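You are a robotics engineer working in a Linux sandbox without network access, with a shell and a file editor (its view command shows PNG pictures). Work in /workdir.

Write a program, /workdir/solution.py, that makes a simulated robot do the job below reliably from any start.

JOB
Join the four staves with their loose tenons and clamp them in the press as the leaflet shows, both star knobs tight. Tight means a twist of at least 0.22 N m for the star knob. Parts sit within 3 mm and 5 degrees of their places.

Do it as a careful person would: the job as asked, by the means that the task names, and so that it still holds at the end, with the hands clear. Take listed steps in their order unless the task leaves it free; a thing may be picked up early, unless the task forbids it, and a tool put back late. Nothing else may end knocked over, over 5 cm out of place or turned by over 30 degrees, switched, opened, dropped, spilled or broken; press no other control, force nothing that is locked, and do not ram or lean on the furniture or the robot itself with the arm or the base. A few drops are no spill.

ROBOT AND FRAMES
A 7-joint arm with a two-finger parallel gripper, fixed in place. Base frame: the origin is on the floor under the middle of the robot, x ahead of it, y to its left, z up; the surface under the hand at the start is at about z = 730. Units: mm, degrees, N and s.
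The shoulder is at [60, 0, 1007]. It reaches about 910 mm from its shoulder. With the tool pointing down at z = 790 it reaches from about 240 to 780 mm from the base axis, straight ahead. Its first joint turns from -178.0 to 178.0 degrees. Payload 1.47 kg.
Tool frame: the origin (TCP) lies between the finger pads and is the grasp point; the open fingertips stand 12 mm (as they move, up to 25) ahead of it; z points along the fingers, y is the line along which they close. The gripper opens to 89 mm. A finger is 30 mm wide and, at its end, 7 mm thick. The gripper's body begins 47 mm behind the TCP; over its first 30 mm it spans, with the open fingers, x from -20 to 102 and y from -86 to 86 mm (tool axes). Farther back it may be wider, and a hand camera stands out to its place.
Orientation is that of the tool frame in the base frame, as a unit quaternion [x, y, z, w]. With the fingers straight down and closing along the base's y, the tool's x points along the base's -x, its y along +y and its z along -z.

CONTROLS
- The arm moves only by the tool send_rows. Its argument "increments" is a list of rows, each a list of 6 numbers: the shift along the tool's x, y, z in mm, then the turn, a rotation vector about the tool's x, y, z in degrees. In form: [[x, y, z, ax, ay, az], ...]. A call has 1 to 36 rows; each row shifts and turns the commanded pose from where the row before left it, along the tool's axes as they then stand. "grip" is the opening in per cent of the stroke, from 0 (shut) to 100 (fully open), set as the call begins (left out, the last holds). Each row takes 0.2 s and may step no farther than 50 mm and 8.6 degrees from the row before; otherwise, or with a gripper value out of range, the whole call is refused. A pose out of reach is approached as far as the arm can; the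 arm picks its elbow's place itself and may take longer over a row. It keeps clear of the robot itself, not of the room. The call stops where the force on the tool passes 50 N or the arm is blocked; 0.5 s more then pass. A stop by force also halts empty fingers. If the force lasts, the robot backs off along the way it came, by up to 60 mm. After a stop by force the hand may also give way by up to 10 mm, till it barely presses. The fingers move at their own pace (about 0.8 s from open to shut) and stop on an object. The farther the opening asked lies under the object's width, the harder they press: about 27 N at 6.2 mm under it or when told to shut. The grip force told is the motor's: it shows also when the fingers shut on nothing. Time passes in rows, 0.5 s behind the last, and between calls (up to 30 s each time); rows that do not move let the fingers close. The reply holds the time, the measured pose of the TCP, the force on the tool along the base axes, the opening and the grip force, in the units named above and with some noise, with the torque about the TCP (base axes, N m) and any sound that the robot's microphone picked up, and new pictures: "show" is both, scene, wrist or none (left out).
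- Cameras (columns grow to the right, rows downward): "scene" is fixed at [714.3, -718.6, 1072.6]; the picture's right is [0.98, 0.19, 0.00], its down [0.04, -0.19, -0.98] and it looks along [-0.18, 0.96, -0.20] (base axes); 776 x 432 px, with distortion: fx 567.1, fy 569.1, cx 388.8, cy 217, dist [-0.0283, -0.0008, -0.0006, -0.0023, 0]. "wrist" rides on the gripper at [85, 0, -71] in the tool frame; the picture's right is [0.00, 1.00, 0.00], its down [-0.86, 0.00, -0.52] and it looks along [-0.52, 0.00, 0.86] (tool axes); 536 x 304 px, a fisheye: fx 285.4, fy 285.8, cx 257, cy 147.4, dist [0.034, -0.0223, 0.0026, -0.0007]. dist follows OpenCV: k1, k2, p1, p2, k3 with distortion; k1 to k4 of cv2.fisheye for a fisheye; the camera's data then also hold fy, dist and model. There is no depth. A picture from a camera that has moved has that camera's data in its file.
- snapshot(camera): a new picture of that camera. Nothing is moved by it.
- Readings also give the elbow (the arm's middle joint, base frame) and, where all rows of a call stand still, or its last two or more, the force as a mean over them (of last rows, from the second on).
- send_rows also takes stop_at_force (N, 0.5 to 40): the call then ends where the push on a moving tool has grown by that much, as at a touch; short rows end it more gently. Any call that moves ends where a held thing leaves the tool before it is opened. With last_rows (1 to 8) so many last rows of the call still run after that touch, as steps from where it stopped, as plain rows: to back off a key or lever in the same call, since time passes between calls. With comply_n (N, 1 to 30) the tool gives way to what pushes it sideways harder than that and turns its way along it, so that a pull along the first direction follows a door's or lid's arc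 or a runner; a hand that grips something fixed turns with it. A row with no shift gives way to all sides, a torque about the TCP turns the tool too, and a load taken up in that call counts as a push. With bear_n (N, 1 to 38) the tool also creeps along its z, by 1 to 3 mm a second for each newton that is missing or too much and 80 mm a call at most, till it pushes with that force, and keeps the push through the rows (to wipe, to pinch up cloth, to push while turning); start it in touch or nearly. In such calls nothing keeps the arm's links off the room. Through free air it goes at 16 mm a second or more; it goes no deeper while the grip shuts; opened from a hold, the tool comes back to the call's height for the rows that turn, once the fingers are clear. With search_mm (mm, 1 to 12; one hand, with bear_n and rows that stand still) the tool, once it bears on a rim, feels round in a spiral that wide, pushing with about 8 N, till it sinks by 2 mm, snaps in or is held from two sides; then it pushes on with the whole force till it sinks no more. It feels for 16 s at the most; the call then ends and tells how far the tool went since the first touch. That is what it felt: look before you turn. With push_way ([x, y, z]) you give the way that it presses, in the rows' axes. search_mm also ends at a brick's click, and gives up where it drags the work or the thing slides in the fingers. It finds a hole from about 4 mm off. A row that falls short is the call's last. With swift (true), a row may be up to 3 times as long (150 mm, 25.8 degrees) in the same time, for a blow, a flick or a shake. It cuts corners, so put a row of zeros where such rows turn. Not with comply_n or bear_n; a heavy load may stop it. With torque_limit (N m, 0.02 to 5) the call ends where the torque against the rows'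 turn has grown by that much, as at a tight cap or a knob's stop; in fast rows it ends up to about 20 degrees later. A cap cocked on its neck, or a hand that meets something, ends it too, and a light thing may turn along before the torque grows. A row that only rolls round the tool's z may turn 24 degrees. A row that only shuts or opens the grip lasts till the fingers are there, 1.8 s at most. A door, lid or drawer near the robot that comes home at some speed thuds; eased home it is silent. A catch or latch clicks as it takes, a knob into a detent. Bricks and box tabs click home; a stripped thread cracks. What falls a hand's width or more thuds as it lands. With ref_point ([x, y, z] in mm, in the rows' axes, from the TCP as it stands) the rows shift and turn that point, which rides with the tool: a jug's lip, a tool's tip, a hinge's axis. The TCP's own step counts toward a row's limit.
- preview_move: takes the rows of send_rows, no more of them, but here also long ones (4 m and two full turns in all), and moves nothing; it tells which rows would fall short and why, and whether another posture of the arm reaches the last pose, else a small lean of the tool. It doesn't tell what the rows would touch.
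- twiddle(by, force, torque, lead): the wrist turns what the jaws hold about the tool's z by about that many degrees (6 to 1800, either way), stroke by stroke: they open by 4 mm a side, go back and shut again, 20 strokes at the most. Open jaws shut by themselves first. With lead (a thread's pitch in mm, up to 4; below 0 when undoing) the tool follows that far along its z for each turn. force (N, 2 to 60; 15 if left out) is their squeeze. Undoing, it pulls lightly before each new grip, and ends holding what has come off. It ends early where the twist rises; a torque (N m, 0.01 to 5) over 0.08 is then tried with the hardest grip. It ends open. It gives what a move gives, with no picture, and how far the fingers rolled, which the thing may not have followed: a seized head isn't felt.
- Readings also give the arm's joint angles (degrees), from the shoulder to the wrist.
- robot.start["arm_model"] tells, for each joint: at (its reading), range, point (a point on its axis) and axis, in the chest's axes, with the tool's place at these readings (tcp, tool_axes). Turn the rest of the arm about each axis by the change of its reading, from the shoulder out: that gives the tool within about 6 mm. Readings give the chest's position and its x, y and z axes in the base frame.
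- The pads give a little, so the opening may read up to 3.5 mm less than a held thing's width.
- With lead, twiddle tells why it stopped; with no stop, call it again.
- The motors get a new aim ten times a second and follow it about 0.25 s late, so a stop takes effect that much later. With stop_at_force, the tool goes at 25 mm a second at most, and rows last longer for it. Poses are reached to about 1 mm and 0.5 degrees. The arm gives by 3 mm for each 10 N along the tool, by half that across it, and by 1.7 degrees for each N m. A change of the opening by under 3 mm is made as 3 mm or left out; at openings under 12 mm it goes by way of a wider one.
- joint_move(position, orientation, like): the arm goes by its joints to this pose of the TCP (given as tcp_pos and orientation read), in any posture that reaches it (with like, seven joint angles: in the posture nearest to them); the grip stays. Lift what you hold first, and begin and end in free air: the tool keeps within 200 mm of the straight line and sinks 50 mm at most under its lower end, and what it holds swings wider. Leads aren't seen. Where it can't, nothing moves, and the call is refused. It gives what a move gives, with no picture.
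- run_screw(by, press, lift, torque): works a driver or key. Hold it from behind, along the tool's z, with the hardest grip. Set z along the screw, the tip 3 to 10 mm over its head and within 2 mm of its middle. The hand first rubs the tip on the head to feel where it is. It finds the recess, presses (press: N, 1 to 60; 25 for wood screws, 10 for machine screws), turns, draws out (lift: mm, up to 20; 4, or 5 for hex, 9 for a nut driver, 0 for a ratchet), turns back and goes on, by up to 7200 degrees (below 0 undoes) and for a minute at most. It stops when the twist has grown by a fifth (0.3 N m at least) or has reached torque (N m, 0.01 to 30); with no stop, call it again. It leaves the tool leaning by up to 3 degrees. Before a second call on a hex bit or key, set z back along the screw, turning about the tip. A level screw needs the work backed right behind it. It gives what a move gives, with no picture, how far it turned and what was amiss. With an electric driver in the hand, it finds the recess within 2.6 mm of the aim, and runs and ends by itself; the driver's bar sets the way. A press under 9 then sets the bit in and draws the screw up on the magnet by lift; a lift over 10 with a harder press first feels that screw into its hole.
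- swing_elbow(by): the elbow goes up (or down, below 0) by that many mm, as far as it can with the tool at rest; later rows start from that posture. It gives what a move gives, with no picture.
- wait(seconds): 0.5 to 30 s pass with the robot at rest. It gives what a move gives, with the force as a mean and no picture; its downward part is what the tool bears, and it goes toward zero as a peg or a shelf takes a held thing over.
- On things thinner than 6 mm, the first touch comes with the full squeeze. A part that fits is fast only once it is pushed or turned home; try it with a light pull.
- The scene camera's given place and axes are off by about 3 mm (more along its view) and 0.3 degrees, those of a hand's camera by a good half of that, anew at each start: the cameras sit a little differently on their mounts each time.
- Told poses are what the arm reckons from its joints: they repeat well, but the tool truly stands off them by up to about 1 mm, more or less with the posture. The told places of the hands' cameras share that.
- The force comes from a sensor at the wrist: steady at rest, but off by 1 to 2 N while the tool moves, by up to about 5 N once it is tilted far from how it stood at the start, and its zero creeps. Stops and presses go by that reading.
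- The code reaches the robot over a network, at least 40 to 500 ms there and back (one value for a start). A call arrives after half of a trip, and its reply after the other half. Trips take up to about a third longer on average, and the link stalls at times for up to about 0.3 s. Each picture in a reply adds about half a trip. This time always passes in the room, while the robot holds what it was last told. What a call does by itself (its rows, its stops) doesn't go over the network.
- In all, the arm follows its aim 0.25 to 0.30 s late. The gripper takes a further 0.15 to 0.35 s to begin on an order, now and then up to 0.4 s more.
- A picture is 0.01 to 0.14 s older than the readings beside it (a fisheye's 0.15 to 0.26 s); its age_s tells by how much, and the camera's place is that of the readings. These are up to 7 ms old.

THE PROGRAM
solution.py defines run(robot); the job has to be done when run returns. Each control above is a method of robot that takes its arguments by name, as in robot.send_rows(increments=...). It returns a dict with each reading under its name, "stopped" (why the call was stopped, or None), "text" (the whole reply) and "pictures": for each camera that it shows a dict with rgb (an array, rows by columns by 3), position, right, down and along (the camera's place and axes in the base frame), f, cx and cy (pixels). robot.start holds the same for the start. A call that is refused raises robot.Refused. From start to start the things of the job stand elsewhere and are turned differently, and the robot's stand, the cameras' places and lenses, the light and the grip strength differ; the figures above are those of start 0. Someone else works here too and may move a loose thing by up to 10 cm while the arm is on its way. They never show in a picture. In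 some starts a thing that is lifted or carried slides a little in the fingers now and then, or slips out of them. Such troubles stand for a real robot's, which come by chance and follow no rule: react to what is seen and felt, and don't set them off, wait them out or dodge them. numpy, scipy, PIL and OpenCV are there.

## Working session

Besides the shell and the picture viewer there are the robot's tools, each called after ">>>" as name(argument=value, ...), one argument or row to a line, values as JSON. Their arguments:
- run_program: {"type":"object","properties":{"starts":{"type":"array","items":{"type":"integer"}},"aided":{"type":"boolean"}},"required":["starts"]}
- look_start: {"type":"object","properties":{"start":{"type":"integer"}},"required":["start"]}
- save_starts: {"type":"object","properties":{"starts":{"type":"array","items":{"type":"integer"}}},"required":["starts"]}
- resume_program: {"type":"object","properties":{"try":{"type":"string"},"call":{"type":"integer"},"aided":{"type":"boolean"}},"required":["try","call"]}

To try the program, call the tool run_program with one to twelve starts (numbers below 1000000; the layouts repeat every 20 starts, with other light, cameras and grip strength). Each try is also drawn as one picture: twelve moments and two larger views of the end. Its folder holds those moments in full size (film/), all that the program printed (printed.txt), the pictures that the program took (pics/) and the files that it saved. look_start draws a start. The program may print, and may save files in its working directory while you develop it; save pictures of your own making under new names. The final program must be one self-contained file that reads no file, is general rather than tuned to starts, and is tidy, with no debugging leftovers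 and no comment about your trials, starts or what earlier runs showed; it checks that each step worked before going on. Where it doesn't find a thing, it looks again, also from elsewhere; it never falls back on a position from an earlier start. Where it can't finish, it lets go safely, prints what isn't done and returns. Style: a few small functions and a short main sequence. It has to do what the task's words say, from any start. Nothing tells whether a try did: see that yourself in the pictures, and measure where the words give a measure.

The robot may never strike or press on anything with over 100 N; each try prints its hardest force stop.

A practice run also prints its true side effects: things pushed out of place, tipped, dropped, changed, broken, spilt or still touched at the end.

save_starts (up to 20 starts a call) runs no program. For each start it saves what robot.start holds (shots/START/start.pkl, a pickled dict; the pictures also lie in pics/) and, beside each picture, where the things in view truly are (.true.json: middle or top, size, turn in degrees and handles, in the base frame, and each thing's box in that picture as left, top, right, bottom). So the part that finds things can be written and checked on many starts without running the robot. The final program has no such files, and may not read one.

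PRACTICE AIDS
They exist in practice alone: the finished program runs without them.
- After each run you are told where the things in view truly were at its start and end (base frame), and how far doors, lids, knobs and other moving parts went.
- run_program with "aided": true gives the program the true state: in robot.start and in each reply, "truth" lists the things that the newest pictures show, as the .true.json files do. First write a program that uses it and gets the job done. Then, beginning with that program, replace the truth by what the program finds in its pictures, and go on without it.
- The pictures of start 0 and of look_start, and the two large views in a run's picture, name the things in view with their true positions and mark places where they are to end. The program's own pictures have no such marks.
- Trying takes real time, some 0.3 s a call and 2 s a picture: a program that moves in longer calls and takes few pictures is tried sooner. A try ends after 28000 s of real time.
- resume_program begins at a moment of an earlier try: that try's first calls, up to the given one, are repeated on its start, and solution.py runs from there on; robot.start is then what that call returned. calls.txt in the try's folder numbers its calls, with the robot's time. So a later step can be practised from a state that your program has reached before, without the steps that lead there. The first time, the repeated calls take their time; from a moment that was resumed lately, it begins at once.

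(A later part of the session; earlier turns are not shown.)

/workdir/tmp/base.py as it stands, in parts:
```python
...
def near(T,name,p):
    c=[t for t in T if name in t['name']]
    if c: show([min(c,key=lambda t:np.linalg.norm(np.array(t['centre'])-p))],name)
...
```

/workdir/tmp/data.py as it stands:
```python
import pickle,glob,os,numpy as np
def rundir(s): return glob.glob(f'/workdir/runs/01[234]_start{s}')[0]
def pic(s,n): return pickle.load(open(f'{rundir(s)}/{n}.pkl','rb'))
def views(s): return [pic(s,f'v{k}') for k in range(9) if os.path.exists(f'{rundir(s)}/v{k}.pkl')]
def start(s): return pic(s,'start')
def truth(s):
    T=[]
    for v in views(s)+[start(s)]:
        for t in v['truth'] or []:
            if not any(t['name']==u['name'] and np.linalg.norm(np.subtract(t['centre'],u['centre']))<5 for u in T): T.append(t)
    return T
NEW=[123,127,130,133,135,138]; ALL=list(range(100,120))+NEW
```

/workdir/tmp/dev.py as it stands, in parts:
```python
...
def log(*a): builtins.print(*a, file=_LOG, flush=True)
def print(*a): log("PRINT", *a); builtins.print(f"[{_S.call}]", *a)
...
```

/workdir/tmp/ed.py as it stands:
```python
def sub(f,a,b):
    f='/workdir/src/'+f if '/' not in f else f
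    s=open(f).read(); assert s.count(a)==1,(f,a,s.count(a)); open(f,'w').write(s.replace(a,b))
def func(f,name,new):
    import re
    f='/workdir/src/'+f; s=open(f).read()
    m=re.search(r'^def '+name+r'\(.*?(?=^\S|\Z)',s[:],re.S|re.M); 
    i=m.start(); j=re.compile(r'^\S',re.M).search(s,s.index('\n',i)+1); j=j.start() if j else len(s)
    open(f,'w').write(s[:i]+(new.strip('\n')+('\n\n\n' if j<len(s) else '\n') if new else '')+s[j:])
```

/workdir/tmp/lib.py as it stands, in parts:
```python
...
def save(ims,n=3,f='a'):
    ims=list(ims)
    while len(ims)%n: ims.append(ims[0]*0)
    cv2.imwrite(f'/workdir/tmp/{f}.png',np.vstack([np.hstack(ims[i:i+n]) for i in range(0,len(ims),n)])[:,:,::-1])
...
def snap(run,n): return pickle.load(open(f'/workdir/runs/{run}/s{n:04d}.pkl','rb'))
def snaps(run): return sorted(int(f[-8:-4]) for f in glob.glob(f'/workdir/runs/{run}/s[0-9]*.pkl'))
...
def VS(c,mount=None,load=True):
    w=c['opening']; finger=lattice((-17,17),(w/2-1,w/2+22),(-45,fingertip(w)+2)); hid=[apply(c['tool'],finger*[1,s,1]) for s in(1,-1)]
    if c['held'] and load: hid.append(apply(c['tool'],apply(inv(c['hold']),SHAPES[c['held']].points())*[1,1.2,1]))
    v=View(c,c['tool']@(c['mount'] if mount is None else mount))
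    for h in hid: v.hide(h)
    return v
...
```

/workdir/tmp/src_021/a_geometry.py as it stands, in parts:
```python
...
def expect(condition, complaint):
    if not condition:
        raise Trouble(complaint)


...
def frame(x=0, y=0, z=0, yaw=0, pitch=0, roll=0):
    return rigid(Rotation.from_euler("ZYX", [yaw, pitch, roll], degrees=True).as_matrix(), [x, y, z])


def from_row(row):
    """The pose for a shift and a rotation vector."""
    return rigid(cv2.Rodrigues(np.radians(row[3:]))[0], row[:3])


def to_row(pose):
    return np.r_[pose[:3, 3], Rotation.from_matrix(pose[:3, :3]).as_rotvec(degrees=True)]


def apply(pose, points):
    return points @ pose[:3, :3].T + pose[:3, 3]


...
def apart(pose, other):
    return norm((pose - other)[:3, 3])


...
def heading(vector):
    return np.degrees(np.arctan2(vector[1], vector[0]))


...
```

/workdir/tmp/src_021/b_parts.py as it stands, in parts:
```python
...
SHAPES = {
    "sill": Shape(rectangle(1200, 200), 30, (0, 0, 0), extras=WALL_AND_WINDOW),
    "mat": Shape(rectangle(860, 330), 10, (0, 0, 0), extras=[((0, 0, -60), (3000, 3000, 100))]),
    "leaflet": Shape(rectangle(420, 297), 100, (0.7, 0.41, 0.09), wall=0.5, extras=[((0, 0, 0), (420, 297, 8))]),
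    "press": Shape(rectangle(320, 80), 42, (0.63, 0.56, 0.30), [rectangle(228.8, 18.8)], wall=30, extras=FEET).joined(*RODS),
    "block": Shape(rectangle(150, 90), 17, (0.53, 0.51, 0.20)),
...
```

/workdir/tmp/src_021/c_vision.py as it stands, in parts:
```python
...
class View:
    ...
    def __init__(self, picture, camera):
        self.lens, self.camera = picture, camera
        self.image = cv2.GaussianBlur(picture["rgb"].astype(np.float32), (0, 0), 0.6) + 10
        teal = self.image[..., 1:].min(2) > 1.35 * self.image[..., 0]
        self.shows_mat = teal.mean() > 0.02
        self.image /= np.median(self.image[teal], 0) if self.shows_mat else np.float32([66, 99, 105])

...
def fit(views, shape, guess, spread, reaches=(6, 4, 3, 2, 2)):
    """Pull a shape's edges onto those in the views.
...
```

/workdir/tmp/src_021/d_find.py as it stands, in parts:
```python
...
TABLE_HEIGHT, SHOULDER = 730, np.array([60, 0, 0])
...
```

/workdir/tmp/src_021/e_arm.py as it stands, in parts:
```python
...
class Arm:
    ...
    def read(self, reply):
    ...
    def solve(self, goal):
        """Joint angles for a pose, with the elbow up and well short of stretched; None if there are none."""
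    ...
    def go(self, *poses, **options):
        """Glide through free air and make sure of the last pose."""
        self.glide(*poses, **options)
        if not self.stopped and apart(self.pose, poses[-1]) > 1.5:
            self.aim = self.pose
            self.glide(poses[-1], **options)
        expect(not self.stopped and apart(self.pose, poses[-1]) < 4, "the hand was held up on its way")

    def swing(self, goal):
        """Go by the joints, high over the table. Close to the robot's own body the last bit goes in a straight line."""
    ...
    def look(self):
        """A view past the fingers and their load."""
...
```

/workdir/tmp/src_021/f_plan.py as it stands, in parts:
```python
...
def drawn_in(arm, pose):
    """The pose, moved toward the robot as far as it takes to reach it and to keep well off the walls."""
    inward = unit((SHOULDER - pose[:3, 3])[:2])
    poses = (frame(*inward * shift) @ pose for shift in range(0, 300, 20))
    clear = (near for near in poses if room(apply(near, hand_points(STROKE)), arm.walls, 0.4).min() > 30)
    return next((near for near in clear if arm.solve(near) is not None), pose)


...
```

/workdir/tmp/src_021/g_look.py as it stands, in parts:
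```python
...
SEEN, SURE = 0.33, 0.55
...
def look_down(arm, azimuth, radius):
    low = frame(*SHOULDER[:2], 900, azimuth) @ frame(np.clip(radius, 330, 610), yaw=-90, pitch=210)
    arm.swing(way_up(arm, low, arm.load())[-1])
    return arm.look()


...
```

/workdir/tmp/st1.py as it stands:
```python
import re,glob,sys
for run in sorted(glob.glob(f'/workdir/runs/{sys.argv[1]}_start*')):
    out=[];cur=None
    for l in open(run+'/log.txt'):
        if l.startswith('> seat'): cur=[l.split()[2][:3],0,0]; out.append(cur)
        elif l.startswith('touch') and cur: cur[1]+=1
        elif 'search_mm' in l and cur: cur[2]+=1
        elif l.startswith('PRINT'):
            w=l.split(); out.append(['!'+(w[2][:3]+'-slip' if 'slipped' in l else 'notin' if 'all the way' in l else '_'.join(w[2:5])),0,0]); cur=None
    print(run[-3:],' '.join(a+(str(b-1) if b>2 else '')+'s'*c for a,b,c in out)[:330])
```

```bash
cd /workdir; head -36 runs/021_start413/log.txt | cut -c1-170; echo; grep -E "join|PRINT|EXC" runs/021_start419/log.txt | head -42 | cut -c1-100
```

```text
==== survey () @call 0
  1 join  t2 [44.9, 499.8, 1054.7] e[0.1 0.  0.5] F[0.3, -0.2, -0.1] M[-0.01, 0.04, 0.0] op88.8 J3 -4.9 J7 -109.1 
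  2 wait  t3 [44.8, 499.6, 1054.6] e[ 0.  -0.2  0.4] F[0.1, -0.2, -0.1] M[0.0, 0.03, 0.0] op88.8 J3 -4.8 J7 -109.2  mean force: [0.16, -0.24, -0.15]
  3 snap
  4 join  t6 [216.2, 475.0, 1054.4] e[-0.4  0.2  0.2] F[0.2, -0.2, -0.1] M[0.01, 0.02, 0.0] op88.8 J3 1.5 J7 -108.7 
  5 wait  t7 [216.1, 475.0, 1054.5] e[-0.5  0.2  0.3] F[0.2, 0.0, -0.1] M[-0.01, 0.03, 0.01] op88.8 J3 1.5 J7 -108.7  mean force: [0.08, -0.11, -0.05]
  6 snap
  7 join  t9 [368.5, 392.6, 1054.7] e[-1.1 -0.   0.5] F[0.0, 0.0, 0.3] M[-0.04, -0.04, 0.0] op88.8 J3 0.9 J7 -108.6 
  8 wait  t10 [368.2, 392.9, 1054.7] e[-1.4  0.3  0.5] F[0.0, -0.2, 0.0] M[0.01, -0.01, -0.01] op88.8 J3 0.8 J7 -108.6  mean force: [-0.08, -0.18, -0.06]
  9 snap
  10 join  t12 [484.9, 262.5, 1053.6] e[-0.3 -0.6 -0.6] F[-0.3, -0.9, -0.2] M[0.09, -0.05, -0.07] op88.8 J3 -8.1 J7 -109.6 
  11 wait  t14 [484.6, 263.5, 1054.1] e[-0.6  0.4 -0.1] F[0.0, -0.2, 0.0] M[0.03, -0.02, -0.03] op88.8 J3 -8.1 J7 -109.3  mean force: [0.03, -0.23, -0.1]
  12 snap
  13 join  t16 [549.8, 102.9, 1053.9] e[ 0.3  1.1 -0.3] F[-0.1, 0.1, -0.3] M[0.01, -0.04, -0.05] op88.8 J3 0.6 J7 -108.7 
  14 wait  t18 [549.8, 102.8, 1054.0] e[ 0.3  1.  -0.2] F[-0.1, -0.2, -0.1] M[0.04, -0.04, -0.04] op88.8 J3 0.6 J7 -108.7  mean force: [-0.09, -0.15, -0.21]
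  15 snap
  16 join  t20 [554.4, -71.6, 1054.4] e[-0.4  0.2  0.2] F[-0.1, -0.1, 0.1] M[0.02, -0.04, -0.05] op88.8 J3 -0.3 J7 -108.9 
  17 wait  t21 [554.7, -71.0, 1054.7] e[-0.1  0.8  0.5] F[-0.1, -0.1, -0.1] M[0.04, -0.04, -0.05] op88.8 J3 -0.3 J7 -108.8  mean force: [-0.19, -0.18, -0.13]
  18 snap
  19 join  t23 [500.0, -236.9, 1054.1] e[-0.4 -0.2 -0.1] F[-0.5, -0.2, -0.2] M[0.05, -0.09, -0.07] op88.8 J3 -1.8 J7 -108.9 
  20 wait  t24 [500.2, -235.7, 1054.2] e[-0.2  1.   0. ] F[-0.1, 0.0, 0.0] M[0.02, -0.04, -0.05] op88.8 J3 -1.9 J7 -108.9  mean force: [-0.29, -0.09, -0.14]
  21 snap
  22 join  t27 [394.1, -372.2, 1054.4] e[1.2 0.9 0.2] F[-0.3, 0.0, -0.1] M[0.03, -0.06, -0.06] op88.8 J3 -3.6 J7 -108.8 
  23 wait  t28 [394.2, -372.1, 1054.3] e[1.3 1.  0.1] F[-0.3, 0.1, -0.1] M[0.02, -0.05, -0.06] op88.8 J3 -3.6 J7 -108.8  mean force: [-0.31, 0.09, -0.16]
  24 snap
  25 join  t33 [-124.8, 465.5, 1054.1] e[ 0.4  1.1 -0.1] F[0.0, 0.1, -0.3] M[-0.03, 0.04, 0.03] op88.8 J3 3.4 J7 -108.6 
  26 wait  t34 [-124.5, 465.4, 1053.9] e[ 0.7  1.  -0.3] F[0.0, 0.1, -0.1] M[-0.04, 0.02, 0.03] op88.8 J3 3.4 J7 -108.6  mean force: [0.01, 0.01, -0.19]
  27 snap
28 joint_move EXC it found no way there; nothing moved
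29 joint_move EXC it found no way there; nothing moved
30 joint_move EXC it found no way there; nothing moved
31 joint_move EXC it found no way there; nothing moved
32 joint_move EXC it found no way there; nothing moved
PRINT a place is out of reach
  33 join  t38 [-124.7, 464.3, 1053.7] e[-0.4 -0.5 -0.5] F[0.1, -0.1, 0.1] M[-0.01, 0.02, 0.01] op88.8 J3 3.5 J7 -108.6 
  34 wait  t40 [-124.6, 464.3, 1053.6] e[-0.3 -0.5 -0.6] F[0.1, 0.0, 0.0] M[-0.03, 0.03, 0.01] op88.8 J3 3.5 J7 -108.6  mean force: [0.11, -0.03, 0.1]

  1 join  t3 [555.8, 66.2, 1054.4] e[0.1 0.6 0.2] F[-0.4, 0.3, -0.6] M[-0.01, -0.01, -0.01] op88.9 J
  4 join  t7 [548.7, -107.5, 1054.3] e[0.5 0.4 0.1] F[-0.2, 0.4, -0.4] M[-0.03, 0.0, -0.01] op88.9 J
  7 join  t10 [503.3, 232.9, 1053.9] e[-0.1  1.7 -0.3] F[-0.6, 0.3, -0.3] M[-0.02, -0.06, -0.02] op8
  10 join  t13 [397.4, 370.6, 1053.9] e[-0.1  1.7 -0.3] F[-0.5, -0.2, -1.0] M[0.08, 0.02, 0.0] op88.
  13 join  t24 [557.7, 295.5, 1049.9] e[-0.8  0.1 -0. ] F[-0.8, -0.1, -0.8] M[0.04, -0.05, -0.03] op
  16 join  t28 [537.4, 316.3, 1049.7] e[ 0.2 -0.3 -0.2] F[-0.6, 0.1, -0.2] M[-0.01, -0.09, 0.0] op88
  23 join  t40 [516.2, 337.9, 1049.6] e[ 0.2  0.2 -0.3] F[-0.1, 0.0, -0.4] M[-0.01, -0.04, -0.01] op
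  26 join  t43 [537.3, 316.6, 1050.2] e[0.1 0.  0.3] F[-0.4, -0.1, 0.4] M[0.04, -0.05, 0.0] op88.9 J
  33 join  t62 [635.5, 203.1, 1054.1] e[ 0.2  0.3 -0.1] F[-0.4, 0.5, -0.2] M[-0.05, -0.03, 0.0] op88
  36 join  t65 [662.6, 92.0, 1053.8] e[-0.3 -0.9 -0.4] F[0.0, -0.5, -0.1] M[0.04, 0.01, -0.01] op88.
  39 join  t76 [613.7, 84.0, 1054.1] e[ 0.2 -0.8 -0.1] F[-0.4, 0.6, -0.7] M[-0.02, -0.02, -0.01] op8
  42 join  t80 [608.9, -110.4, 1054.3] e[-0.3 -0.8  0.1] F[-0.5, 0.4, -0.3] M[-0.03, -0.04, -0.03] o
  45 join  t83 [551.0, 269.9, 1053.7] e[-0.1  0.8 -0.5] F[-0.4, 0.6, -0.3] M[-0.05, -0.03, 0.0] op88
  48 join  t100 [636.2, 201.1, 1053.9] e[ 0.4 -0.3 -0.3] F[-0.6, 0.1, -0.8] M[0.04, -0.04, -0.03] op
  51 join  t104 [662.3, 95.9, 1054.4] e[-0.3  1.3  0.2] F[-0.5, 0.1, -0.5] M[0.02, -0.04, -0.03] op8
  54 join  t116 [455.5, 63.0, 1054.3] e[0.5 0.2 0.1] F[-0.5, 0.2, -0.3] M[0.01, -0.04, -0.02] op88.9
  57 join  t120 [453.5, -75.1, 1054.1] e[ 0.8  1.  -0.1] F[-0.2, 0.4, -0.7] M[0.01, -0.01, 0.0] op88
  60 join  t123 [409.6, 195.5, 1053.9] e[-0.1  1.4 -0.3] F[-0.9, -0.2, -0.4] M[0.07, -0.07, -0.05] o
  63 join  t127 [322.1, 302.3, 1053.8] e[-0.1  0.3 -0.4] F[-0.5, -0.5, -0.3] M[0.07, -0.03, -0.04] o
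  66 join  t143 [630.5, 216.6, 1054.3] e[ 0.3 -0.1  0.1] F[-0.3, -0.5, -0.7] M[0.1, 0.0, -0.02] op88
  69 join  t146 [660.2, 108.9, 1053.9] e[ 0.1 -0.3 -0.3] F[-0.4, 0.2, -0.5] M[0.0, -0.01, -0.02] op8
PRINT the walnut is nowhere to be seen
  72 join  t158 [551.5, 89.5, 1054.3] e[-0.4 -0.1  0.1] F[-0.4, 0.1, -0.8] M[0.05, -0.01, -0.01] op8
  75 join  t161 [552.7, -84.4, 1054.0] e[-0.2 -0.3 -0.2] F[-0.4, 0.3, -0.7] M[0.02, -0.03, -0.03] op
  78 join  t165 [492.0, 251.2, 1054.0] e[ 0.4 -1.2 -0.2] F[-0.3, 0.0, -0.6] M[0.03, 0.01, 0.0] op88.
  81 join  t172 [518.8, 347.7, 1053.8] e[ 0.6 -0.8 -0.4] F[-0.8, 0.2, -0.5] M[-0.01, -0.07, -0.03] o
  84 join  t175 [589.9, 226.0, 1054.1] e[ 1.3 -1.9 -0.1] F[-0.5, 0.4, -0.8] M[-0.02, -0.02, -0.01] o
  87 join  t184 [574.8, 220.5, 1053.9] e[ 0.   0.  -0.3] F[-0.1, -0.3, -0.7] M[0.08, 0.03, -0.01] op
  90 join  t188 [619.2, 33.2, 1054.6] e[0.1 2.1 0.4] F[-0.2, -0.2, -0.4] M[0.04, 0.01, -0.01] op88.9
  93 join  t191 [594.8, -161.5, 1053.9] e[-1.3  0.5 -0.3] F[-0.7, -0.4, -1.2] M[0.11, -0.08, -0.03] 
  96 join  t195 [467.5, 385.6, 1054.5] e[-0.8  2.4  0.3] F[-0.5, 0.2, -0.6] M[0.02, -0.01, -0.01] op
  99 join  t205 [519.0, 345.9, 1054.1] e[-0.1  0.1 -0.1] F[-0.4, 0.0, -0.5] M[0.02, -0.01, -0.01] op
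  102 join  t208 [589.1, 223.8, 1053.7] e[ 0.1 -1.1 -0.5] F[0.1, -0.7, -0.7] M[0.1, 0.04, -0.01] op8
  105 join  t217 [427.5, 157.2, 1054.5] e[-0.4  0.3  0.3] F[-0.3, -0.2, -0.5] M[0.04, 0.0, -0.01] op
  108 join  t220 [459.2, 21.6, 1054.4] e[-0.2  0.   0.2] F[0.0, 0.4, -0.7] M[-0.01, 0.03, 0.01] op88
  111 join  t224 [442.4, -115.5, 1054.6] e[-0.3  0.8  0.4] F[-0.4, 0.3, -0.8] M[0.01, -0.04, -0.04] 
  114 join  t229 [352.6, 273.0, 1053.9] e[ 0.5 -0.3 -0.3] F[-0.1, -0.3, -0.4] M[0.05, 0.03, -0.01] o
  117 join  t240 [562.3, 292.1, 1040.0] e[-0.7  0.1  0. ] F[-0.2, -0.4, -0.5] M[0.07, 0.01, -0.03] o
  120 join  t244 [541.1, 313.1, 1040.3] e[-0.5  0.1  0.3] F[-0.1, 0.6, 0.2] M[-0.07, 0.0, 0.0] op88.
  127 join  t256 [519.6, 334.1, 1040.3] e[-0.6 -0.   0.3] F[0.2, 0.2, -0.7] M[-0.06, -0.01, -0.03] o
  130 join  t259 [541.7, 313.3, 1040.0] e[0.1 0.3 0. ] F[0.3, -0.1, 0.0] M[0.0, 0.05, 0.0] op88.9 J3
  137 join  t278 [645.8, 168.3, 1054.9] e[-0.5 -0.2  0.7] F[-0.3, 0.3, -0.9] M[0.01, 0.01, -0.01] op
```

```bash
cd /workdir/tmp; cat > v1.py <<'E'
from lib import *
ims=[snap('021_start419',n)['rgb'] for n in (3,6,9,12)]+[snap('021_start413',n)['rgb'] for n in (3,12,21,24,27)]
save(ims,3)
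for r in sorted(glob.glob('/workdir/runs/0[12][1269]_start*/s0006.pkl')):
    run=r.split('/')[-2]; out=[]
    for n in snaps(run)[:9]:
        im=cv2.GaussianBlur(snap(run,n)['rgb'].astype(np.float32),(0,0),.6)+10
        q=im[...,1:].min(2)/im[...,0]; out.append((np.quantile(q,.97),(q>1.35).mean(),(q>1.15).mean()))
    o=np.array(out); k=o[:,2].argmax(); im=cv2.GaussianBlur(snap(run,snaps(run)[k])['rgb'].astype(np.float32),(0,0),.6)+10; q=im[...,1:].min(2)/im[...,0]
    print(run[-3:],'mat',np.median(im[q>1.15],0).round(),f'ratio {np.median(q[q>1.15]):.2f} others95 {np.quantile(q[q<1.15],.95):.2f}',o[:,1])
E
python v1.py
```

```text
200 mat [ 92. 139. 158.] ratio 1.54 others95 1.12 [0.24 0.23 0.25 0.16 0.03 0.   0.2  0.1  0.03]
201 mat [ 71. 107. 115.] ratio 1.49 others95 1.08 [0.18 0.21 0.22 0.16 0.07 0.01 0.23 0.23 0.17]
203 mat [52. 76. 84.] ratio 1.46 others95 1.05 [0.21 0.18 0.19 0.19 0.15 0.08 0.04 0.02 0.13]
210 mat [56. 84. 91.] ratio 1.52 others95 1.10 [0.05 0.13 0.18 0.2  0.25 0.27 0.16 0.02 0.  ]
213 mat [ 62.  94. 101.] ratio 1.52 others95 1.11 [0.23 0.24 0.16 0.05 0.   0.2  0.19 0.09 0.02]
214 mat [64. 93. 93.] ratio 1.47 others95 1.09 [0.11 0.14 0.17 0.23 0.2  0.11 0.03 0.01 0.06]
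218 mat [ 73. 118. 131.] ratio 1.59 others95 1.14 [0.14 0.22 0.22 0.25 0.24 0.12 0.01 0.04 0.  ]
219 mat [54. 81. 86.] ratio 1.48 others95 1.07 [0.06 0.16 0.23 0.23 0.24 0.14 0.01 0.   0.22]
300 mat [ 90. 125. 128.] ratio 1.37 others95 1.06 [0.17 0.19 0.08 0.   0.19 0.17 0.09 0.02 0.18]
303 mat [59. 83. 84.] ratio 1.40 others95 1.00 [0.17 0.16 0.16 0.18 0.16 0.1  0.04 0.02 0.01]
305 mat [55. 83. 88.] ratio 1.45 others95 1.12 [0.05 0.14 0.2  0.18 0.18 0.22 0.21 0.14 0.06]
306 mat [ 78. 113. 121.] ratio 1.44 others95 1.07 [0.08 0.11 0.15 0.21 0.24 0.15 0.04 0.   0.04]
310 mat [ 78. 118. 127.] ratio 1.52 others95 1.12 [0.16 0.19 0.22 0.28 0.22 0.06 0.   0.11 0.03]
311 mat [ 81. 119. 131.] ratio 1.48 others95 1.09 [0.2  0.21 0.24 0.26 0.2  0.07 0.01 0.12 0.04]
312 mat [56. 84. 94.] ratio 1.52 others95 1.11 [0.26 0.21 0.2  0.16 0.08 0.03 0.01 0.25 0.13]
313 mat [ 81. 118. 119.] ratio 1.45 others95 1.09 [0.23 0.19 0.09 0.01 0.2  0.18 0.13 0.05 0.  ]
319 mat [60. 89. 95.] ratio 1.50 others95 1.11 [0.23 0.17 0.03 0.   0.21 0.21 0.12 0.04 0.  ]
401 mat [53. 79. 85.] ratio 1.49 others95 1.13 [0.17 0.19 0.22 0.17 0.08 0.02 0.22 0.21 0.15]
402 mat [ 78. 122. 134.] ratio 1.54 others95 1.09 [0.21 0.22 0.25 0.24 0.12 0.01 0.13 0.04 0.  ]
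405 mat [64. 92. 98.] ratio 1.40 others95 1.07 [0.17 0.15 0.15 0.2  0.19 0.12 0.05 0.01 0.13]
406 mat [ 67.  98. 100.] ratio 1.48 others95 1.12 [0.15 0.19 0.25 0.19 0.08 0.01 0.13 0.09 0.04]
407 mat [47. 70. 73.] ratio 1.46 others95 1.05 [0.05 0.16 0.22 0.18 0.15 0.18 0.16 0.12 0.06]
408 mat [ 77. 115. 121.] ratio 1.52 others95 1.09 [0.2  0.21 0.25 0.19 0.07 0.   0.14 0.06 0.01]
409 mat [ 71. 104. 111.] ratio 1.46 others95 1.06 [0.22 0.17 0.05 0.   0.18 0.19 0.13 0.04 0.  ]
412 mat [51. 72. 75.] ratio 1.41 others95 1.01 [0.05 0.08 0.12 0.19 0.21 0.12 0.01 0.03 0.02]
413 mat [ 75. 115. 134.] ratio 1.50 others95 1.10 [0.11 0.21 0.21 0.24 0.23 0.15 0.04 0.   0.03]
419 mat [68. 90. 86.] ratio 1.27 others95 1.00 [0.05 0.01 0.03 0.   0.02 0.03 0.03 0.03 0.01]
```

View /workdir/tmp/a.png

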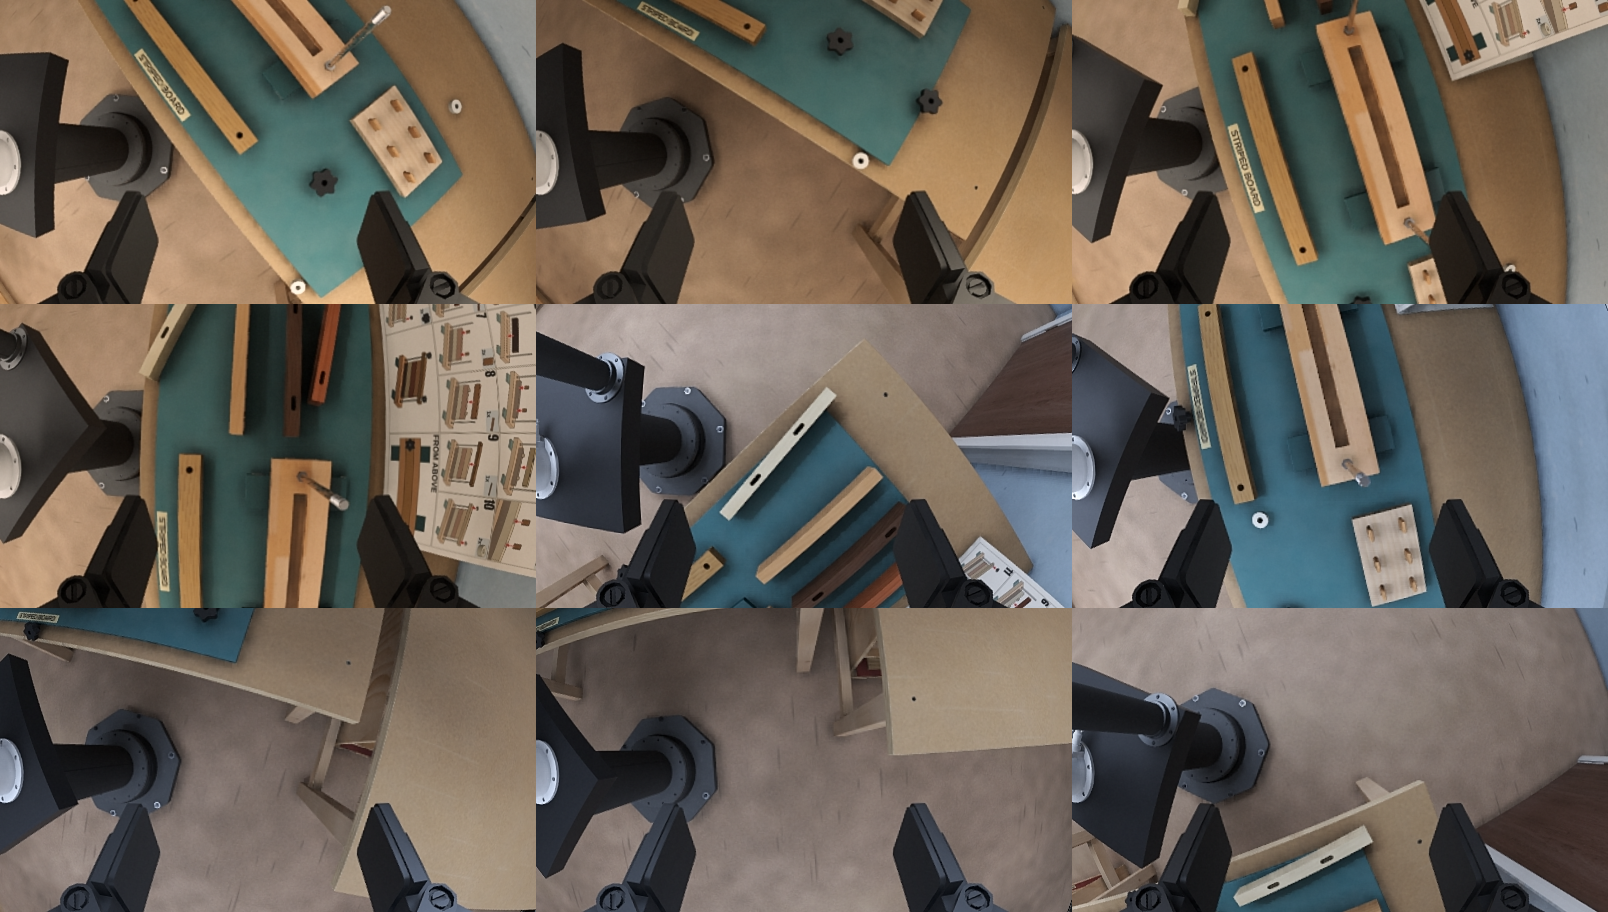

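```bash
cd /workdir/tmp; python - <<'E'
from ed import *
sub('c_vision.py',"""        teal = self.image[..., 1:].min(2) > 1.35 * self.image[..., 0]
""","""        red, green, blue = self.image.transpose(2, 0, 1)
        teal = (green > 1.15 * red) & (green ** 2 > 1.15 * red * blue)
""")
E
cat > c5.py <<'E'
from lib import *
import re
from multiprocessing import Pool
def job(run):
    cv2.setNumThreads(1)
    L=open(f'/workdir/runs/{run}/log.txt').read().split('\n'); i=next((k for k,l in enumerate(L) if l.startswith('find: press')),None)
    if i is None: return run+' none'
    m=re.search(r'\[\s*(\S+)\s+(\S+)\s+(\S+)\s*\] y(\S+)',L[i]); P=frame(*map(float,m.groups()))
    ns=[]
    for l in L[i:]:
        if l.startswith(('calibrate','PRINT')): break
        if ' snap' in l: ns.append(int(l.split()[0]))
    cs=[snap(run,n) for n in ns[:6]]; T=[t for c in cs for t in c['truth'] if t['name']=='panel press'][0]
    rng=np.random.default_rng(1); out=[]; ref=None
    for k in range(13):
        d=from_row(rng.normal(0,[1.7,1.7,1.7,.2,.2,.2])*(k>0)); G=P@frame(*rng.normal(0,[2,2,.5,.3])*(k>0))
        vs=[VS(c,c['mount']@d) for c in cs]; spread=[5,5,2,.01,.01,2,3,3,3,.3,.3,.3]
        ms=[]
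        for n in (2,5,6)[:len(cs)//2+(len(cs)==5)-(len(cs)==5)]:
            met,pose,corr=fit(vs[:n],SHAPES['press'],G,spread,eval(sys.argv[1])); ms.append(met)
        if ref is None: ref=pose,d@corr
        out.append((min(ms),apart(pose,ref[0]),apart(d@corr,ref[1])))
    o=np.array(out)
    return f"{run[-3:]} n{len(cs)} met0 {o[0,0]:.2f} min {o[:,0].min():.2f} fails {(o[:,0]<.45).sum()} spread {o[:,1].max():.2f} {o[:,2].max():.2f} err {apply(inv(ref[0]),np.array(T['centre']))[:2]} yaw {(heading(ref[0][:,0])-T['yaw']+90)%180-90:.2f} mount {to_row(ref[1])}"
if __name__=='__main__':
    runs=[r.split('/')[-1] for r in sorted(glob.glob('/workdir/runs/019_start*')+glob.glob('/workdir/runs/021_start*'))]
    with Pool(2) as p: print('\n'.join(p.map(job,runs)))
E
time python c5.py "(8,6,4,3,2,2,2)"
```

```text
300 n6 met0 0.80 min 0.59 fails 0 spread 5.06 2.01 err [0.97 1.41] yaw 0.30 mount [-0.17  2.21 -1.27 -0.16  0.33 -0.27]
303 n6 met0 0.83 min 0.83 fails 0 spread 0.51 1.19 err [-0.12  0.74] yaw -0.09 mount [ 0.62 -0.72 -2.68 -0.1   0.25  0.01]
305 n6 met0 0.82 min 0.82 fails 0 spread 0.26 0.68 err [0.22 0.05] yaw 0.35 mount [-0.83  0.79  2.04  0.06  0.43 -0.44]
306 n6 met0 0.83 min 0.56 fails 0 spread 8.31 5.49 err [-0.08  0.07] yaw -0.09 mount [-0.37  4.45  1.05 -0.15  0.06 -0.15]
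307 n6 met0 0.82 min 0.81 fails 0 spread 0.44 1.19 err [0.26 0.18] yaw 0.07 mount [ 1.    1.43 -0.5  -0.11  0.11 -0.09]
310 n6 met0 0.84 min 0.81 fails 0 spread 0.25 0.47 err [0.35 0.09] yaw 0.02 mount [-1.09  1.81  1.93 -0.13  0.13 -0.17]
311 n6 met0 0.78 min 0.62 fails 0 spread 0.35 0.96 err [-0.43 -0.49] yaw 0.26 mount [ 2.05  2.59  2.83  0.03 -0.01 -0.13]
312 n6 met0 0.83 min 0.82 fails 0 spread 0.34 0.79 err [ 0.13 -0.31] yaw 0.02 mount [-0.24 -2.37  1.61  0.11  0.13 -0.1 ]
313 n6 met0 0.83 min 0.83 fails 0 spread 0.34 0.75 err [1.2  0.36] yaw -0.19 mount [-1.1  -0.22 -1.13  0.06  0.02  0.13]
315 n6 met0 0.81 min 0.81 fails 0 spread 0.36 1.37 err [-0.39 -0.28] yaw 0.00 mount [-0.63 -0.79 -2.69 -0.14  0.23  0.13]
318 n6 met0 0.80 min 0.80 fails 0 spread 0.42 1.31 err [-0.83  1.02] yaw -0.19 mount [-0.45  1.17 -0.68 -0.03  0.01 -0.13]
319 n6 met0 0.80 min 0.80 fails 0 spread 0.27 0.60 err [-0.39  0.56] yaw 0.01 mount [-0.97 -1.3   0.62 -0.01  0.22  0.05]
401 n6 met0 0.80 min 0.80 fails 0 spread 0.34 0.78 err [ 0.27 -0.02] yaw -0.02 mount [-1.06 -0.88  0.31  0.    0.2   0.14]
402 n6 met0 0.83 min 0.82 fails 0 spread 0.29 0.78 err [-0.65  0.33] yaw -0.07 mount [-0.1  -1.22 -1.83  0.16  0.16 -0.03]
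404 n6 met0 0.81 min 0.80 fails 0 spread 0.52 0.97 err [-0.17  0.5 ] yaw 0.06 mount [ 0.63  0.35 -0.87 -0.15  0.14  0.01]
405 n6 met0 0.82 min 0.58 fails 0 spread 5.51 1.99 err [0.29 0.37] yaw -0.02 mount [-0.95  1.9  -0.89 -0.15  0.16  0.17]
406 n6 met0 0.81 min 0.80 fails 0 spread 0.37 1.00 err [-0.42 -0.41] yaw -0.22 mount [ 0.63 -3.02 -0.76  0.07  0.29  0.13]
407 n6 met0 0.81 min 0.81 fails 0 spread 0.22 0.61 err [0.   0.05] yaw 0.14 mount [-0.3   1.61 -0.29  0.02  0.04 -0.21]
408 n6 met0 0.81 min 0.81 fails 0 spread 0.39 0.96 err [-0.53  0.05] yaw 0.09 mount [ 1.43  0.96 -0.27 -0.21  0.06 -0.05]
409 n5 met0 0.81 min 0.58 fails 0 spread 9.48 9.46 err [-0.81 -0.64] yaw -0.02 mount [ 2.61 -0.92 -0.   -0.1   0.33  0.01]
410 n6 met0 0.85 min 0.85 fails 0 spread 0.27 0.57 err [ 0.73 -0.28] yaw 0.27 mount [-0.51  0.01 -1.25 -0.07  0.21 -0.03]
412 n6 met0 0.82 min 0.81 fails 0 spread 0.32 0.92 err [ 0.12 -0.05] yaw 0.02 mount [-0.01 -1.48  3.29  0.1  -0.04  0.12]
021_start413 none
419 n6 met0 0.80 min 0.56 fails 0 spread 8.41 3.75 err [0.27 1.27] yaw 0.31 mount [-1.92  1.18  0.93 -0.32  0.44 -0.19]
real	0m30.462s
user	0m56.750s
sys	0m1.091s
```

```bash
cd /workdir/tmp; python c5.py "(20,16,12,8,6,4,3,2,2,2)" | cut -c1-110
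```

```text
300 n6 met0 0.80 min 0.79 fails 0 spread 0.52 0.98 err [0.98 1.41] yaw 0.30 mount [-0.17  2.26 -1.27 -0.15  0.
303 n6 met0 0.83 min 0.83 fails 0 spread 0.47 0.83 err [-0.11  0.74] yaw -0.09 mount [ 0.61 -0.77 -2.71 -0.1  
305 n6 met0 0.82 min 0.82 fails 0 spread 0.24 0.28 err [0.18 0.05] yaw 0.34 mount [-0.85  0.79  1.95  0.06  0.
306 n6 met0 0.84 min 0.82 fails 0 spread 0.27 0.57 err [-0.08  0.07] yaw -0.09 mount [-0.38  4.71  1.06 -0.11 
307 n6 met0 0.82 min 0.81 fails 0 spread 0.34 0.65 err [0.26 0.18] yaw 0.06 mount [ 1.    1.44 -0.52 -0.11  0.
310 n6 met0 0.84 min 0.81 fails 0 spread 0.28 0.83 err [0.35 0.09] yaw 0.02 mount [-1.1   1.77  1.9  -0.13  0.
311 n6 met0 0.78 min 0.77 fails 0 spread 0.32 0.88 err [-0.41 -0.49] yaw 0.26 mount [ 2.03  2.67  2.84  0.04 -
312 n6 met0 0.83 min 0.82 fails 0 spread 0.35 1.27 err [ 0.11 -0.31] yaw 0.02 mount [-0.3  -2.84  1.65  0.04  
313 n6 met0 0.83 min 0.83 fails 0 spread 0.29 0.57 err [1.12 0.36] yaw -0.19 mount [-1.11  0.03 -1.16  0.09  0
315 n6 met0 0.81 min 0.81 fails 0 spread 0.30 0.79 err [-0.4  -0.28] yaw 0.00 mount [-0.63 -0.78 -2.73 -0.14  
318 n6 met0 0.80 min 0.80 fails 0 spread 0.30 0.70 err [-0.82  1.03] yaw -0.19 mount [-0.45  1.23 -0.68 -0.02 
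319 n6 met0 0.80 min 0.80 fails 0 spread 0.26 0.56 err [-0.4   0.57] yaw 0.00 mount [-0.96 -1.29  0.64 -0.01  
401 n6 met0 0.81 min 0.80 fails 0 spread 0.29 0.62 err [ 0.3  -0.02] yaw -0.04 mount [-1.07 -0.48  0.24  0.06 
402 n6 met0 0.83 min 0.82 fails 0 spread 0.26 0.77 err [-0.65  0.33] yaw -0.06 mount [-0.05 -1.2  -1.81  0.16 
404 n6 met0 0.81 min 0.80 fails 0 spread 0.51 0.86 err [-0.17  0.5 ] yaw 0.07 mount [ 0.62  0.5  -0.99 -0.13  
405 n6 met0 0.82 min 0.82 fails 0 spread 0.37 0.75 err [0.25 0.38] yaw -0.02 mount [-0.96  1.81 -0.83 -0.15  0
406 n6 met0 0.81 min 0.80 fails 0 spread 0.38 1.23 err [-0.43 -0.4 ] yaw -0.22 mount [ 0.62 -2.89 -0.75  0.09 
407 n6 met0 0.82 min 0.81 fails 0 spread 0.23 0.57 err [0.   0.05] yaw 0.14 mount [-0.3   1.66 -0.28  0.02  0.
408 n6 met0 0.81 min 0.81 fails 0 spread 0.23 0.87 err [-0.53  0.05] yaw 0.09 mount [ 1.42  1.01 -0.32 -0.21  
409 n5 met0 0.81 min 0.80 fails 0 spread 0.27 0.42 err [-0.84 -0.64] yaw -0.02 mount [ 2.6  -0.88 -0.03 -0.1  
410 n6 met0 0.85 min 0.85 fails 0 spread 0.25 0.58 err [ 0.73 -0.28] yaw 0.27 mount [-0.49 -0.01 -1.25 -0.07  
412 n6 met0 0.82 min 0.81 fails 0 spread 0.57 3.17 err [ 0.08 -0.06] yaw 0.02 mount [-0.02 -1.14  3.38  0.15 -
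021_start413 none
419 n6 met0 0.80 min 0.79 fails 0 spread 0.52 1.10 err [0.26 1.26] yaw 0.30 mount [-1.92  1.1   0.9  -0.33  0.
```

```bash
cd /workdir/tmp; python - <<'E'
from ed import *
func('g_look.py','calibrate','''
def calibrate(arm, press):
    """Find how the camera sits on its mount from views of the press from both ends, far and near."""
    views, spread = [], [5, 5, 2, 0.01, 0.01, 2, 3, 3, 3, 0.3, 0.3, 0.3]

    def adjust():
        met, pose, correction = fit(views, press.shape, press.pose, spread, (20, 16, 12, 8, 6, 4, 3, 2, 2, 2))
        expect(met > SURE, "the views of the press do not agree")
        return pose, correction

    for end in (press.pose, press.pose @ frame(yaw=180)):
        high, level, low = end @ frame(30, 0, 268, pitch=210), end @ frame(0, 0, 268, pitch=180), end @ frame(0, 0, 100, pitch=180)
        if arm.solve(low) is not None:
            for pose in (high, level):
                arm.swing(drawn_in(arm, pose))
                views.append(arm.look())
            adjust()
            arm.go(low)
            views.append(arm.look())
            arm.go(drawn_in(arm, level))
    expect(views, "the press is out of reach")
    press.pose, correction = adjust()
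    arm.mount = arm.mount @ correction
    return correction
''')
func('g_look.py','sweep','''
def sweep(arm, radius):
    """Views along an arc over the table, to both sides as far as the mat and the arm go."""
    views, start = [], heading(arm.pose[:3, 3] - SHOULDER)
    step = -20 if start > 0 else 20
    for azimuths in (np.arange(start, 6 * step, step), np.arange(start - step, -6 * step, -step)):
        with suppress(Trouble):
            for azimuth in azimuths:
                views.append(look_down(arm, azimuth, radius))
                if not views[-1].shows_mat and any(view.shows_mat for view in views):
                    break
    return views
''')
E
cat lg3.sh; bash lg3.sh 021_start401 520 640 | cut -c1-220
```

```text
#!/bin/bash
/workdir/tmp/lg.sh $1 $2 $3 | grep -v '^> ' | sed -e 's/\.0 / /g' -e 's/\.0\]/]/g' -e 's/ J7 [-0-9.]*//' -e 's/ M\[[^]]*\]//' -e 's/ ([0-9.]*s)//' -e 's/STOP\([0-9]*\) the force on the tool change/STOP\1/' -e 's/ e\[[^]]*\]//' -e 's/{grip: \([0-9]*\)[.0-9]*}/g\1/'| cut -c1-170
 520 send16 {stop_at_force: 2.5} t862 [460.4 -95.2 994.3] F[0.1 0 0.1] op23.2 STOP11
touch: 24.9 off [-0.2 0.2 0.1]
 521 send7 t864 [455 -98.6 998.8] F[0.3 0 -0.3] op23.2 
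 522 send10 {stop_at_force: 2.5} t867 [454.9 -98.2 987.5] F[0.2 -0.1 -0.3] op23.2 
touch: 18.1 off [-0.1 -0. 0.1]
 523 send11 {stop_at_force: 5} t870 [454.8 -98.2 969.4] F[0.2 -0.2 1.1] op23.2 
 524 send1 g41 t871 [454.5 -98.5 968.3] F[0.3 -0.1 -0.3] op37.2 
 525 send5 t873 [454.4 -98.7 1054.2] F[0.3 -0.1 -0.3] op37.2 
refit: spacer met 0.60 [454.3 -97.6 952.1] y-90.4 t0 moved [-0.1 -0.4 0. -0.4] T[454 -98 947] y-21 t0 d[0.4 -0.3 -0.1]
==== assemble (Step(part=knob landmark=press x=-138 z=201 depth=7.5),) @call 527
find: knob met 0.58 [318.7 -242.5 763.2] y-33.7 t0 T[318 -243 752] y26 t0 d[-0.3 -0.8 0.3]
easiest_grasp: cost 0 face [0. 0. 1.] lean 0 at [-0. 0. 9.1] open 59
 535 send8 g66 t890 [318.8 -242.1 862.3] F[0.4 0.1 0] op59.2 
refit: knob met 0.60 [318.4 -242.7 763.2] y-33.5 t0 moved [-0.1 -0.4 -0. 0.2] T[318 -243 752] y26 t0 d[-0.2 -0.4 0.3]
 538 send4 t892 [318.3 -242.7 802.2] F[0.3 -0.1 -0.2] op59.2 
 539 send8 {stop_at_force: 8} t895 [318.3 -243 772.8] F[0.2 -0.1 0] op59.2 
 540 send1 g0 t897 [318.1 -242.8 772.8] F[0.1 0 -0.1] op37.6 
 541 send4 t898 [318 -242.7 793] F[0.1 0 -0.6] op37.6 
 542 send12 t901 [318.1 -242.9 1058.4] F[0.3 0 -0.4] op37.6 
PRINT the knob slipped out of the fingers
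find: knob met 0.60 [275.3 -183.9 740.2] y110.6 t180 T[274 -184 752] y53 t180 d[0.4 -1.2 -0.3]
easiest_grasp: None
easiest_grasp: None
easiest_grasp: None
easiest_grasp: None
easiest_grasp: cost 11.2 face [0. -0. -1.] lean 45 at [6.4 0. 12.6] open 59
 551 send8 g66 t938 [271.6 -189.1 866] F[0.9 -0.6 -0.4] op58.9 
refit: knob met 0.53 [274.8 -183.7 740.2] y112.3 t180 moved [0.4 -0.4 0. -1.6] T[274 -184 752] y53 t180 d[-0. -0.9 -0.3]
 554 send4 t941 [270.5 -188.7 806] F[0.9 -0.5 -0.5] op58.9 
 555 send8 {stop_at_force: 8} t943 [271 -189.3 776.7] F[0.7 -0.6 -0.5] op58.9 
 556 send1 g0 t945 [271.2 -189.8 777.4] F[0.9 -1.1 2.1] op31.6 
PRINT the fingers did not close on the knob properly
 557 send1 g51 t946 [271 -188.4 776.6] F[1 -0.6 -0.4] op45.6 
 558 send12 t949 [271 -188.2 1052.7] F[0.7 -0.6 -0.6] op45.6 
find: knob met 0.55 [276. -184.2 740.2] y110.8 t180 T[275 -185 752] y52 t180 d[-0.4 -1.2 -0.3]
easiest_grasp: None
easiest_grasp: None
easiest_grasp: None
easiest_grasp: None
easiest_grasp: cost 11.2 face [0. -0. -1.] lean 45 at [6.4 0. 12.6] open 59
 566 send8 g66 t982 [271.7 -189.6 865.9] F[0.7 -0.4 -0.6] op58.4 
refit: knob met 0.55 [275.4 -184.4 740.2] y112.4 t180 moved [-0. -0.6 0. -1.6] T[275 -185 752] y52 t180 d[-0.4 -0.6 -0.3]
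 569 send4 t984 [271.4 -189.6 805.9] F[0.9 -0.5 -0.5] op58.4 
 570 send7 {stop_at_force: 8} t986 [271.5 -189.6 776.1] F[0.9 -0.4 -0.7] op58.4 
 571 send1 g0 t988 [271.4 -190.4 777.6] F[0.9 -1.5 2.5] op31.6 
PRINT the fingers did not close on the knob properly
 572 send1 g51 t990 [271.5 -190.1 776.5] F[0.8 -0.6 -0.6] op45.6 
 573 send12 t993 [270.8 -189.6 1052.3] F[0.7 -0.5 -0.8] op45.6 
find: knob met 0.53 [276.2 -185.3 740.2] y110.5 t180 T[275 -185 752] y52 t180 d[0.7 -1.1 -0.3]
find: knob met 0.57 [276.4 -185.4 740.2] y113.2 t180 T[275 -185 752] y52 t180 d[0.9 -1.1 -0.3]
easiest_grasp: None
easiest_grasp: None
easiest_grasp: None
easiest_grasp: None
easiest_grasp: cost 11.2 face [0. -0. -1.] lean 45 at [6.4 0. 12.6] open 59
 587 send8 g66 t1033 [272.3 -190.4 866.2] F[0.9 -0.4 -0.6] op58.4 
refit: knob met 0.54 [275.5 -185.3 740.2] y112.4 t180 moved [0.4 -0.8 0. 0.8] T[275 -185 752] y52 t180 d[0.5 -0.3 -0.3]
 590 send4 t1036 [271.2 -190.7 806.2] F[0.9 -0.3 -0.8] op58.4 
 591 send8 {stop_at_force: 8} t1038 [271.3 -190.7 776.6] F[0.9 -0.3 -0.6] op58.4 
 592 send1 g0 t1040 [271.7 -191.4 777.6] F[-0.1 -0.6 2.8] op31.6 
PRINT the fingers did not close on the knob properly
 593 send1 g51 t1041 [270.7 -190.8 776.4] F[0.7 -0.4 -0.7] op45.6 
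 594 send12 t1044 [270.8 -190.3 1052.8] F[0.9 -0.5 -0.8] op45.6 
find: knob met 0.55 [276.9 -186.1 740.2] y111.7 t180 T[275 -186 752] y52 t180 d[0.8 -1.7 -0.3]
find: knob met 0.56 [276.1 -185.9 740.2] y112.2 t180 T[275 -186 752] y52 t180 d[0.3 -1. -0.3]
easiest_grasp: None
easiest_grasp: None
easiest_grasp: None
easiest_grasp: None
easiest_grasp: cost 11.2 face [0. -0. -1.] lean 45 at [6.4 0. 12.6] open 59
 608 send8 g66 t1085 [272.1 -191.2 866.1] F[0.7 -0.3 -0.7] op58.4 
refit: knob met 0.54 [275.7 -185.9 740.2] y111.9 t180 moved [0.1 -0.4 0. 0.3] T[275 -186 752] y52 t180 d[0.2 -0.6 -0.3]
 611 send4 t1087 [271.4 -191.1 806] F[0.8 -0.2 -0.7] op58.4 
 612 send7 {stop_at_force: 8} t1089 [271.5 -191 776.7] F[0.8 -0.1 -0.8] op58.4 
 613 send1 g0 t1091 [271.3 -191.6 777.5] F[0.8 -0.8 1.9] op31.6 
PRINT the fingers did not close on the knob properly
 614 send1 g51 t1093 [271.3 -191.4 776.5] F[0.7 -0.3 -0.9] op45.6 
 615 send12 t1096 [271.7 -191.4 1052.5] F[0.7 -0.4 -0.9] op45.6 
find: knob met 0.53 [275.8 -186. 740.2] y110.7 t180 T[275 -186 752] y52 t180 d[0.3 -0.8 -0.3]
find: knob met 0.53 [276.3 -186.2 740.2] y112.6 t180 T[275 -186 752] y52 t180 d[0.7 -1.1 -0.3]
```

```bash
cd /workdir/tmp; for r in ../runs/016_* ../runs/019_* ../runs/021_*; do grep -n -B3 "PRINT the .* slipped" $r/log.txt | grep -E "slipped|left the tool|op[0-2]\.[0-9] " | sed -e 's/ e\[[^]]*\]//' -e 's/ F\[.*op/ op/' -e 's/J3.*J7 [-0-9.]*//' | cut -c1-130 | sed "s/^/${r: -3} /"; done; python st1.py 021 2>&1 | cut -c1-220
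```

```text
210 533-  404 send9  t794 [473.7, 216.4, 1066.8] opped in row 9: the held thing left the tool; the commanded pose is now the measured 
210 534:PRINT the beech slipped out of the fingers
210 598-  454 send9  t872 [482.0, 139.6, 1066.4] opped in row 6: the held thing left the tool; the commanded pose is now the measured 
210 599:PRINT the beech slipped out of the fingers
211 638-  475 send9  t859 [725.9, -464.2, 961.4] opped in row 6: the held thing left the tool; the commanded pose is now the measured 
211 639:PRINT the knob slipped out of the fingers
214 204-  153 send9  t254 [339.6, 293.5, 921.1] opped in row 4: the held thing left the tool; the commanded pose is now the measured o
214 205:PRINT the maple slipped out of the fingers
305 560-  416 send12  t757 [365.7, 343.9, 968.0] opped in row 8: the held thing left the tool; the commanded pose is now the measured 
305 561:PRINT the beech slipped out of the fingers
305 626-  465 send12  t840 [293.5, -8.0, 853.7] opped in row 4: the held thing left the tool; the commanded pose is now the measured o
305 627:PRINT the bar slipped out of the fingers
305 705-  523 send12  t945 [418.0, -277.7, 1052.1] opped in row 12: the held thing left the tool; the commanded pose is now the measur
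305 706:PRINT the spacer slipped out of the fingers
305 726-  539 send12  t978 [417.0, -279.0, 1052.1] opped in row 12: the held thing left the tool; the commanded pose is now the measur
305 727:PRINT the spacer slipped out of the fingers
305 794-  590 join  t1082 [338.3, 100.4, 1056.1] op0.0  the held thing left the tool; the commanded pose is now the measured one heard
305 795:PRINT the spacer slipped out of the fingers
312 87-  65 send12  t119 [489.0, 196.4, 860.7] opped in row 3: the held thing left the tool; the commanded pose is now the measured on
312 88:PRINT the walnut slipped out of the fingers
313 546-  404 send8  t693 [398.4, 384.0, 1043.4] opped in row 4: the held thing left the tool; the commanded pose is now the measured 
313 547:PRINT the bar slipped out of the fingers
318 261-  200 send17  t406 [473.0, 316.5, 843.3] opped in row 15: the held thing left the tool; the commanded pose is now the measured
318 262:PRINT the walnut slipped out of the fingers
401 507-  377 send12  t628 [353.9, 441.8, 1006.3] opped in row 9: the held thing left the tool; the commanded pose is now the measured
401 508:PRINT the beech slipped out of the fingers
401 530-  394 send12  t652 [353.5, 440.5, 941.6] opped in row 7: the held thing left the tool; the commanded pose is now the measured 
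401 531:PRINT the beech slipped out of the fingers
401 733-  543 join  t903 [339.0, -208.2, 1059.0] op2.4  the held thing left the tool; the commanded pose is now the measured one heard
401 734:PRINT the knob slipped out of the fingers
405 412-  306 send12  t630 [465.5, -305.6, 890.1] opped in row 5: the held thing left the tool; the commanded pose is now the measured
405 413:PRINT the tenon slipped out of the fingers
412 231-  170 send12  t333 [327.6, 177.6, 872.7] opped in row 4: the held thing left the tool; the commanded pose is now the measured 
412 232:PRINT the maple slipped out of the fingers
412 556-  411 send4  t786 [349.6, -110.1, 790.5] opped in row 4: the held thing left the tool; the commanded pose is now the measured 
412 557:PRINT the bar slipped out of the fingers
401 wal8 ten ten map ten ten che2 ten ten !bee-slip !bee-slip bee3 bar2 spa spa !kno-slip !fingers_did_not !fingers_did_not !fingers_did_not !fingers_did_not !knob_is_not !fingers_did_not !fingers_did_not !done:_assemble
402 wal4 ten ten map ten3 ten che7 ten ten bee bar spa spa kno4 kno
404 wal7s ten ten map3 ten3 ten che ten ten bee bar7 spa spa kno6 kno2
405 wal8s ten ten map ten ten che !ten-slip ten ten bee !fingers_were_held bar spa spa kno !knob_found_no kno2 kno6
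406 wal7s ten ten map ten ten che ten ten bee bar spa spa kno kno
407 wal7s ten ten map ten ten che2 ten ten bee bar spa spa kno kno7
408 wal7s ten ten map3 ten ten che ten ten bee5 bar spa spa kno kno
409 !press_is_not !press_is_not !press_is_not !press_is_not !press_is_not !press_is_not !press_is_not !press_is_not !done:_survey !done:_assemble_walnut !done:_assemble_tenon !done:_assemble_tenon !done:_assemble_maple !
410 wal7s ten ten map ten ten che ten ten bee bar7 spa spa kno2 kno
412 wal7s ten ten !map-slip map ten ten che ten ten bee !bar-slip bar2 spa spa kno kno2
413 !place_is_out !place_is_out !place_is_out !place_is_out !place_is_out !place_is_out !place_is_out !place_is_out !done:_survey !done:_assemble_walnut !done:_assemble_tenon !done:_assemble_tenon !done:_assemble_maple !
419 !walnut_is_nowhere !walnut_is_nowhere !walnut_is_nowhere
```

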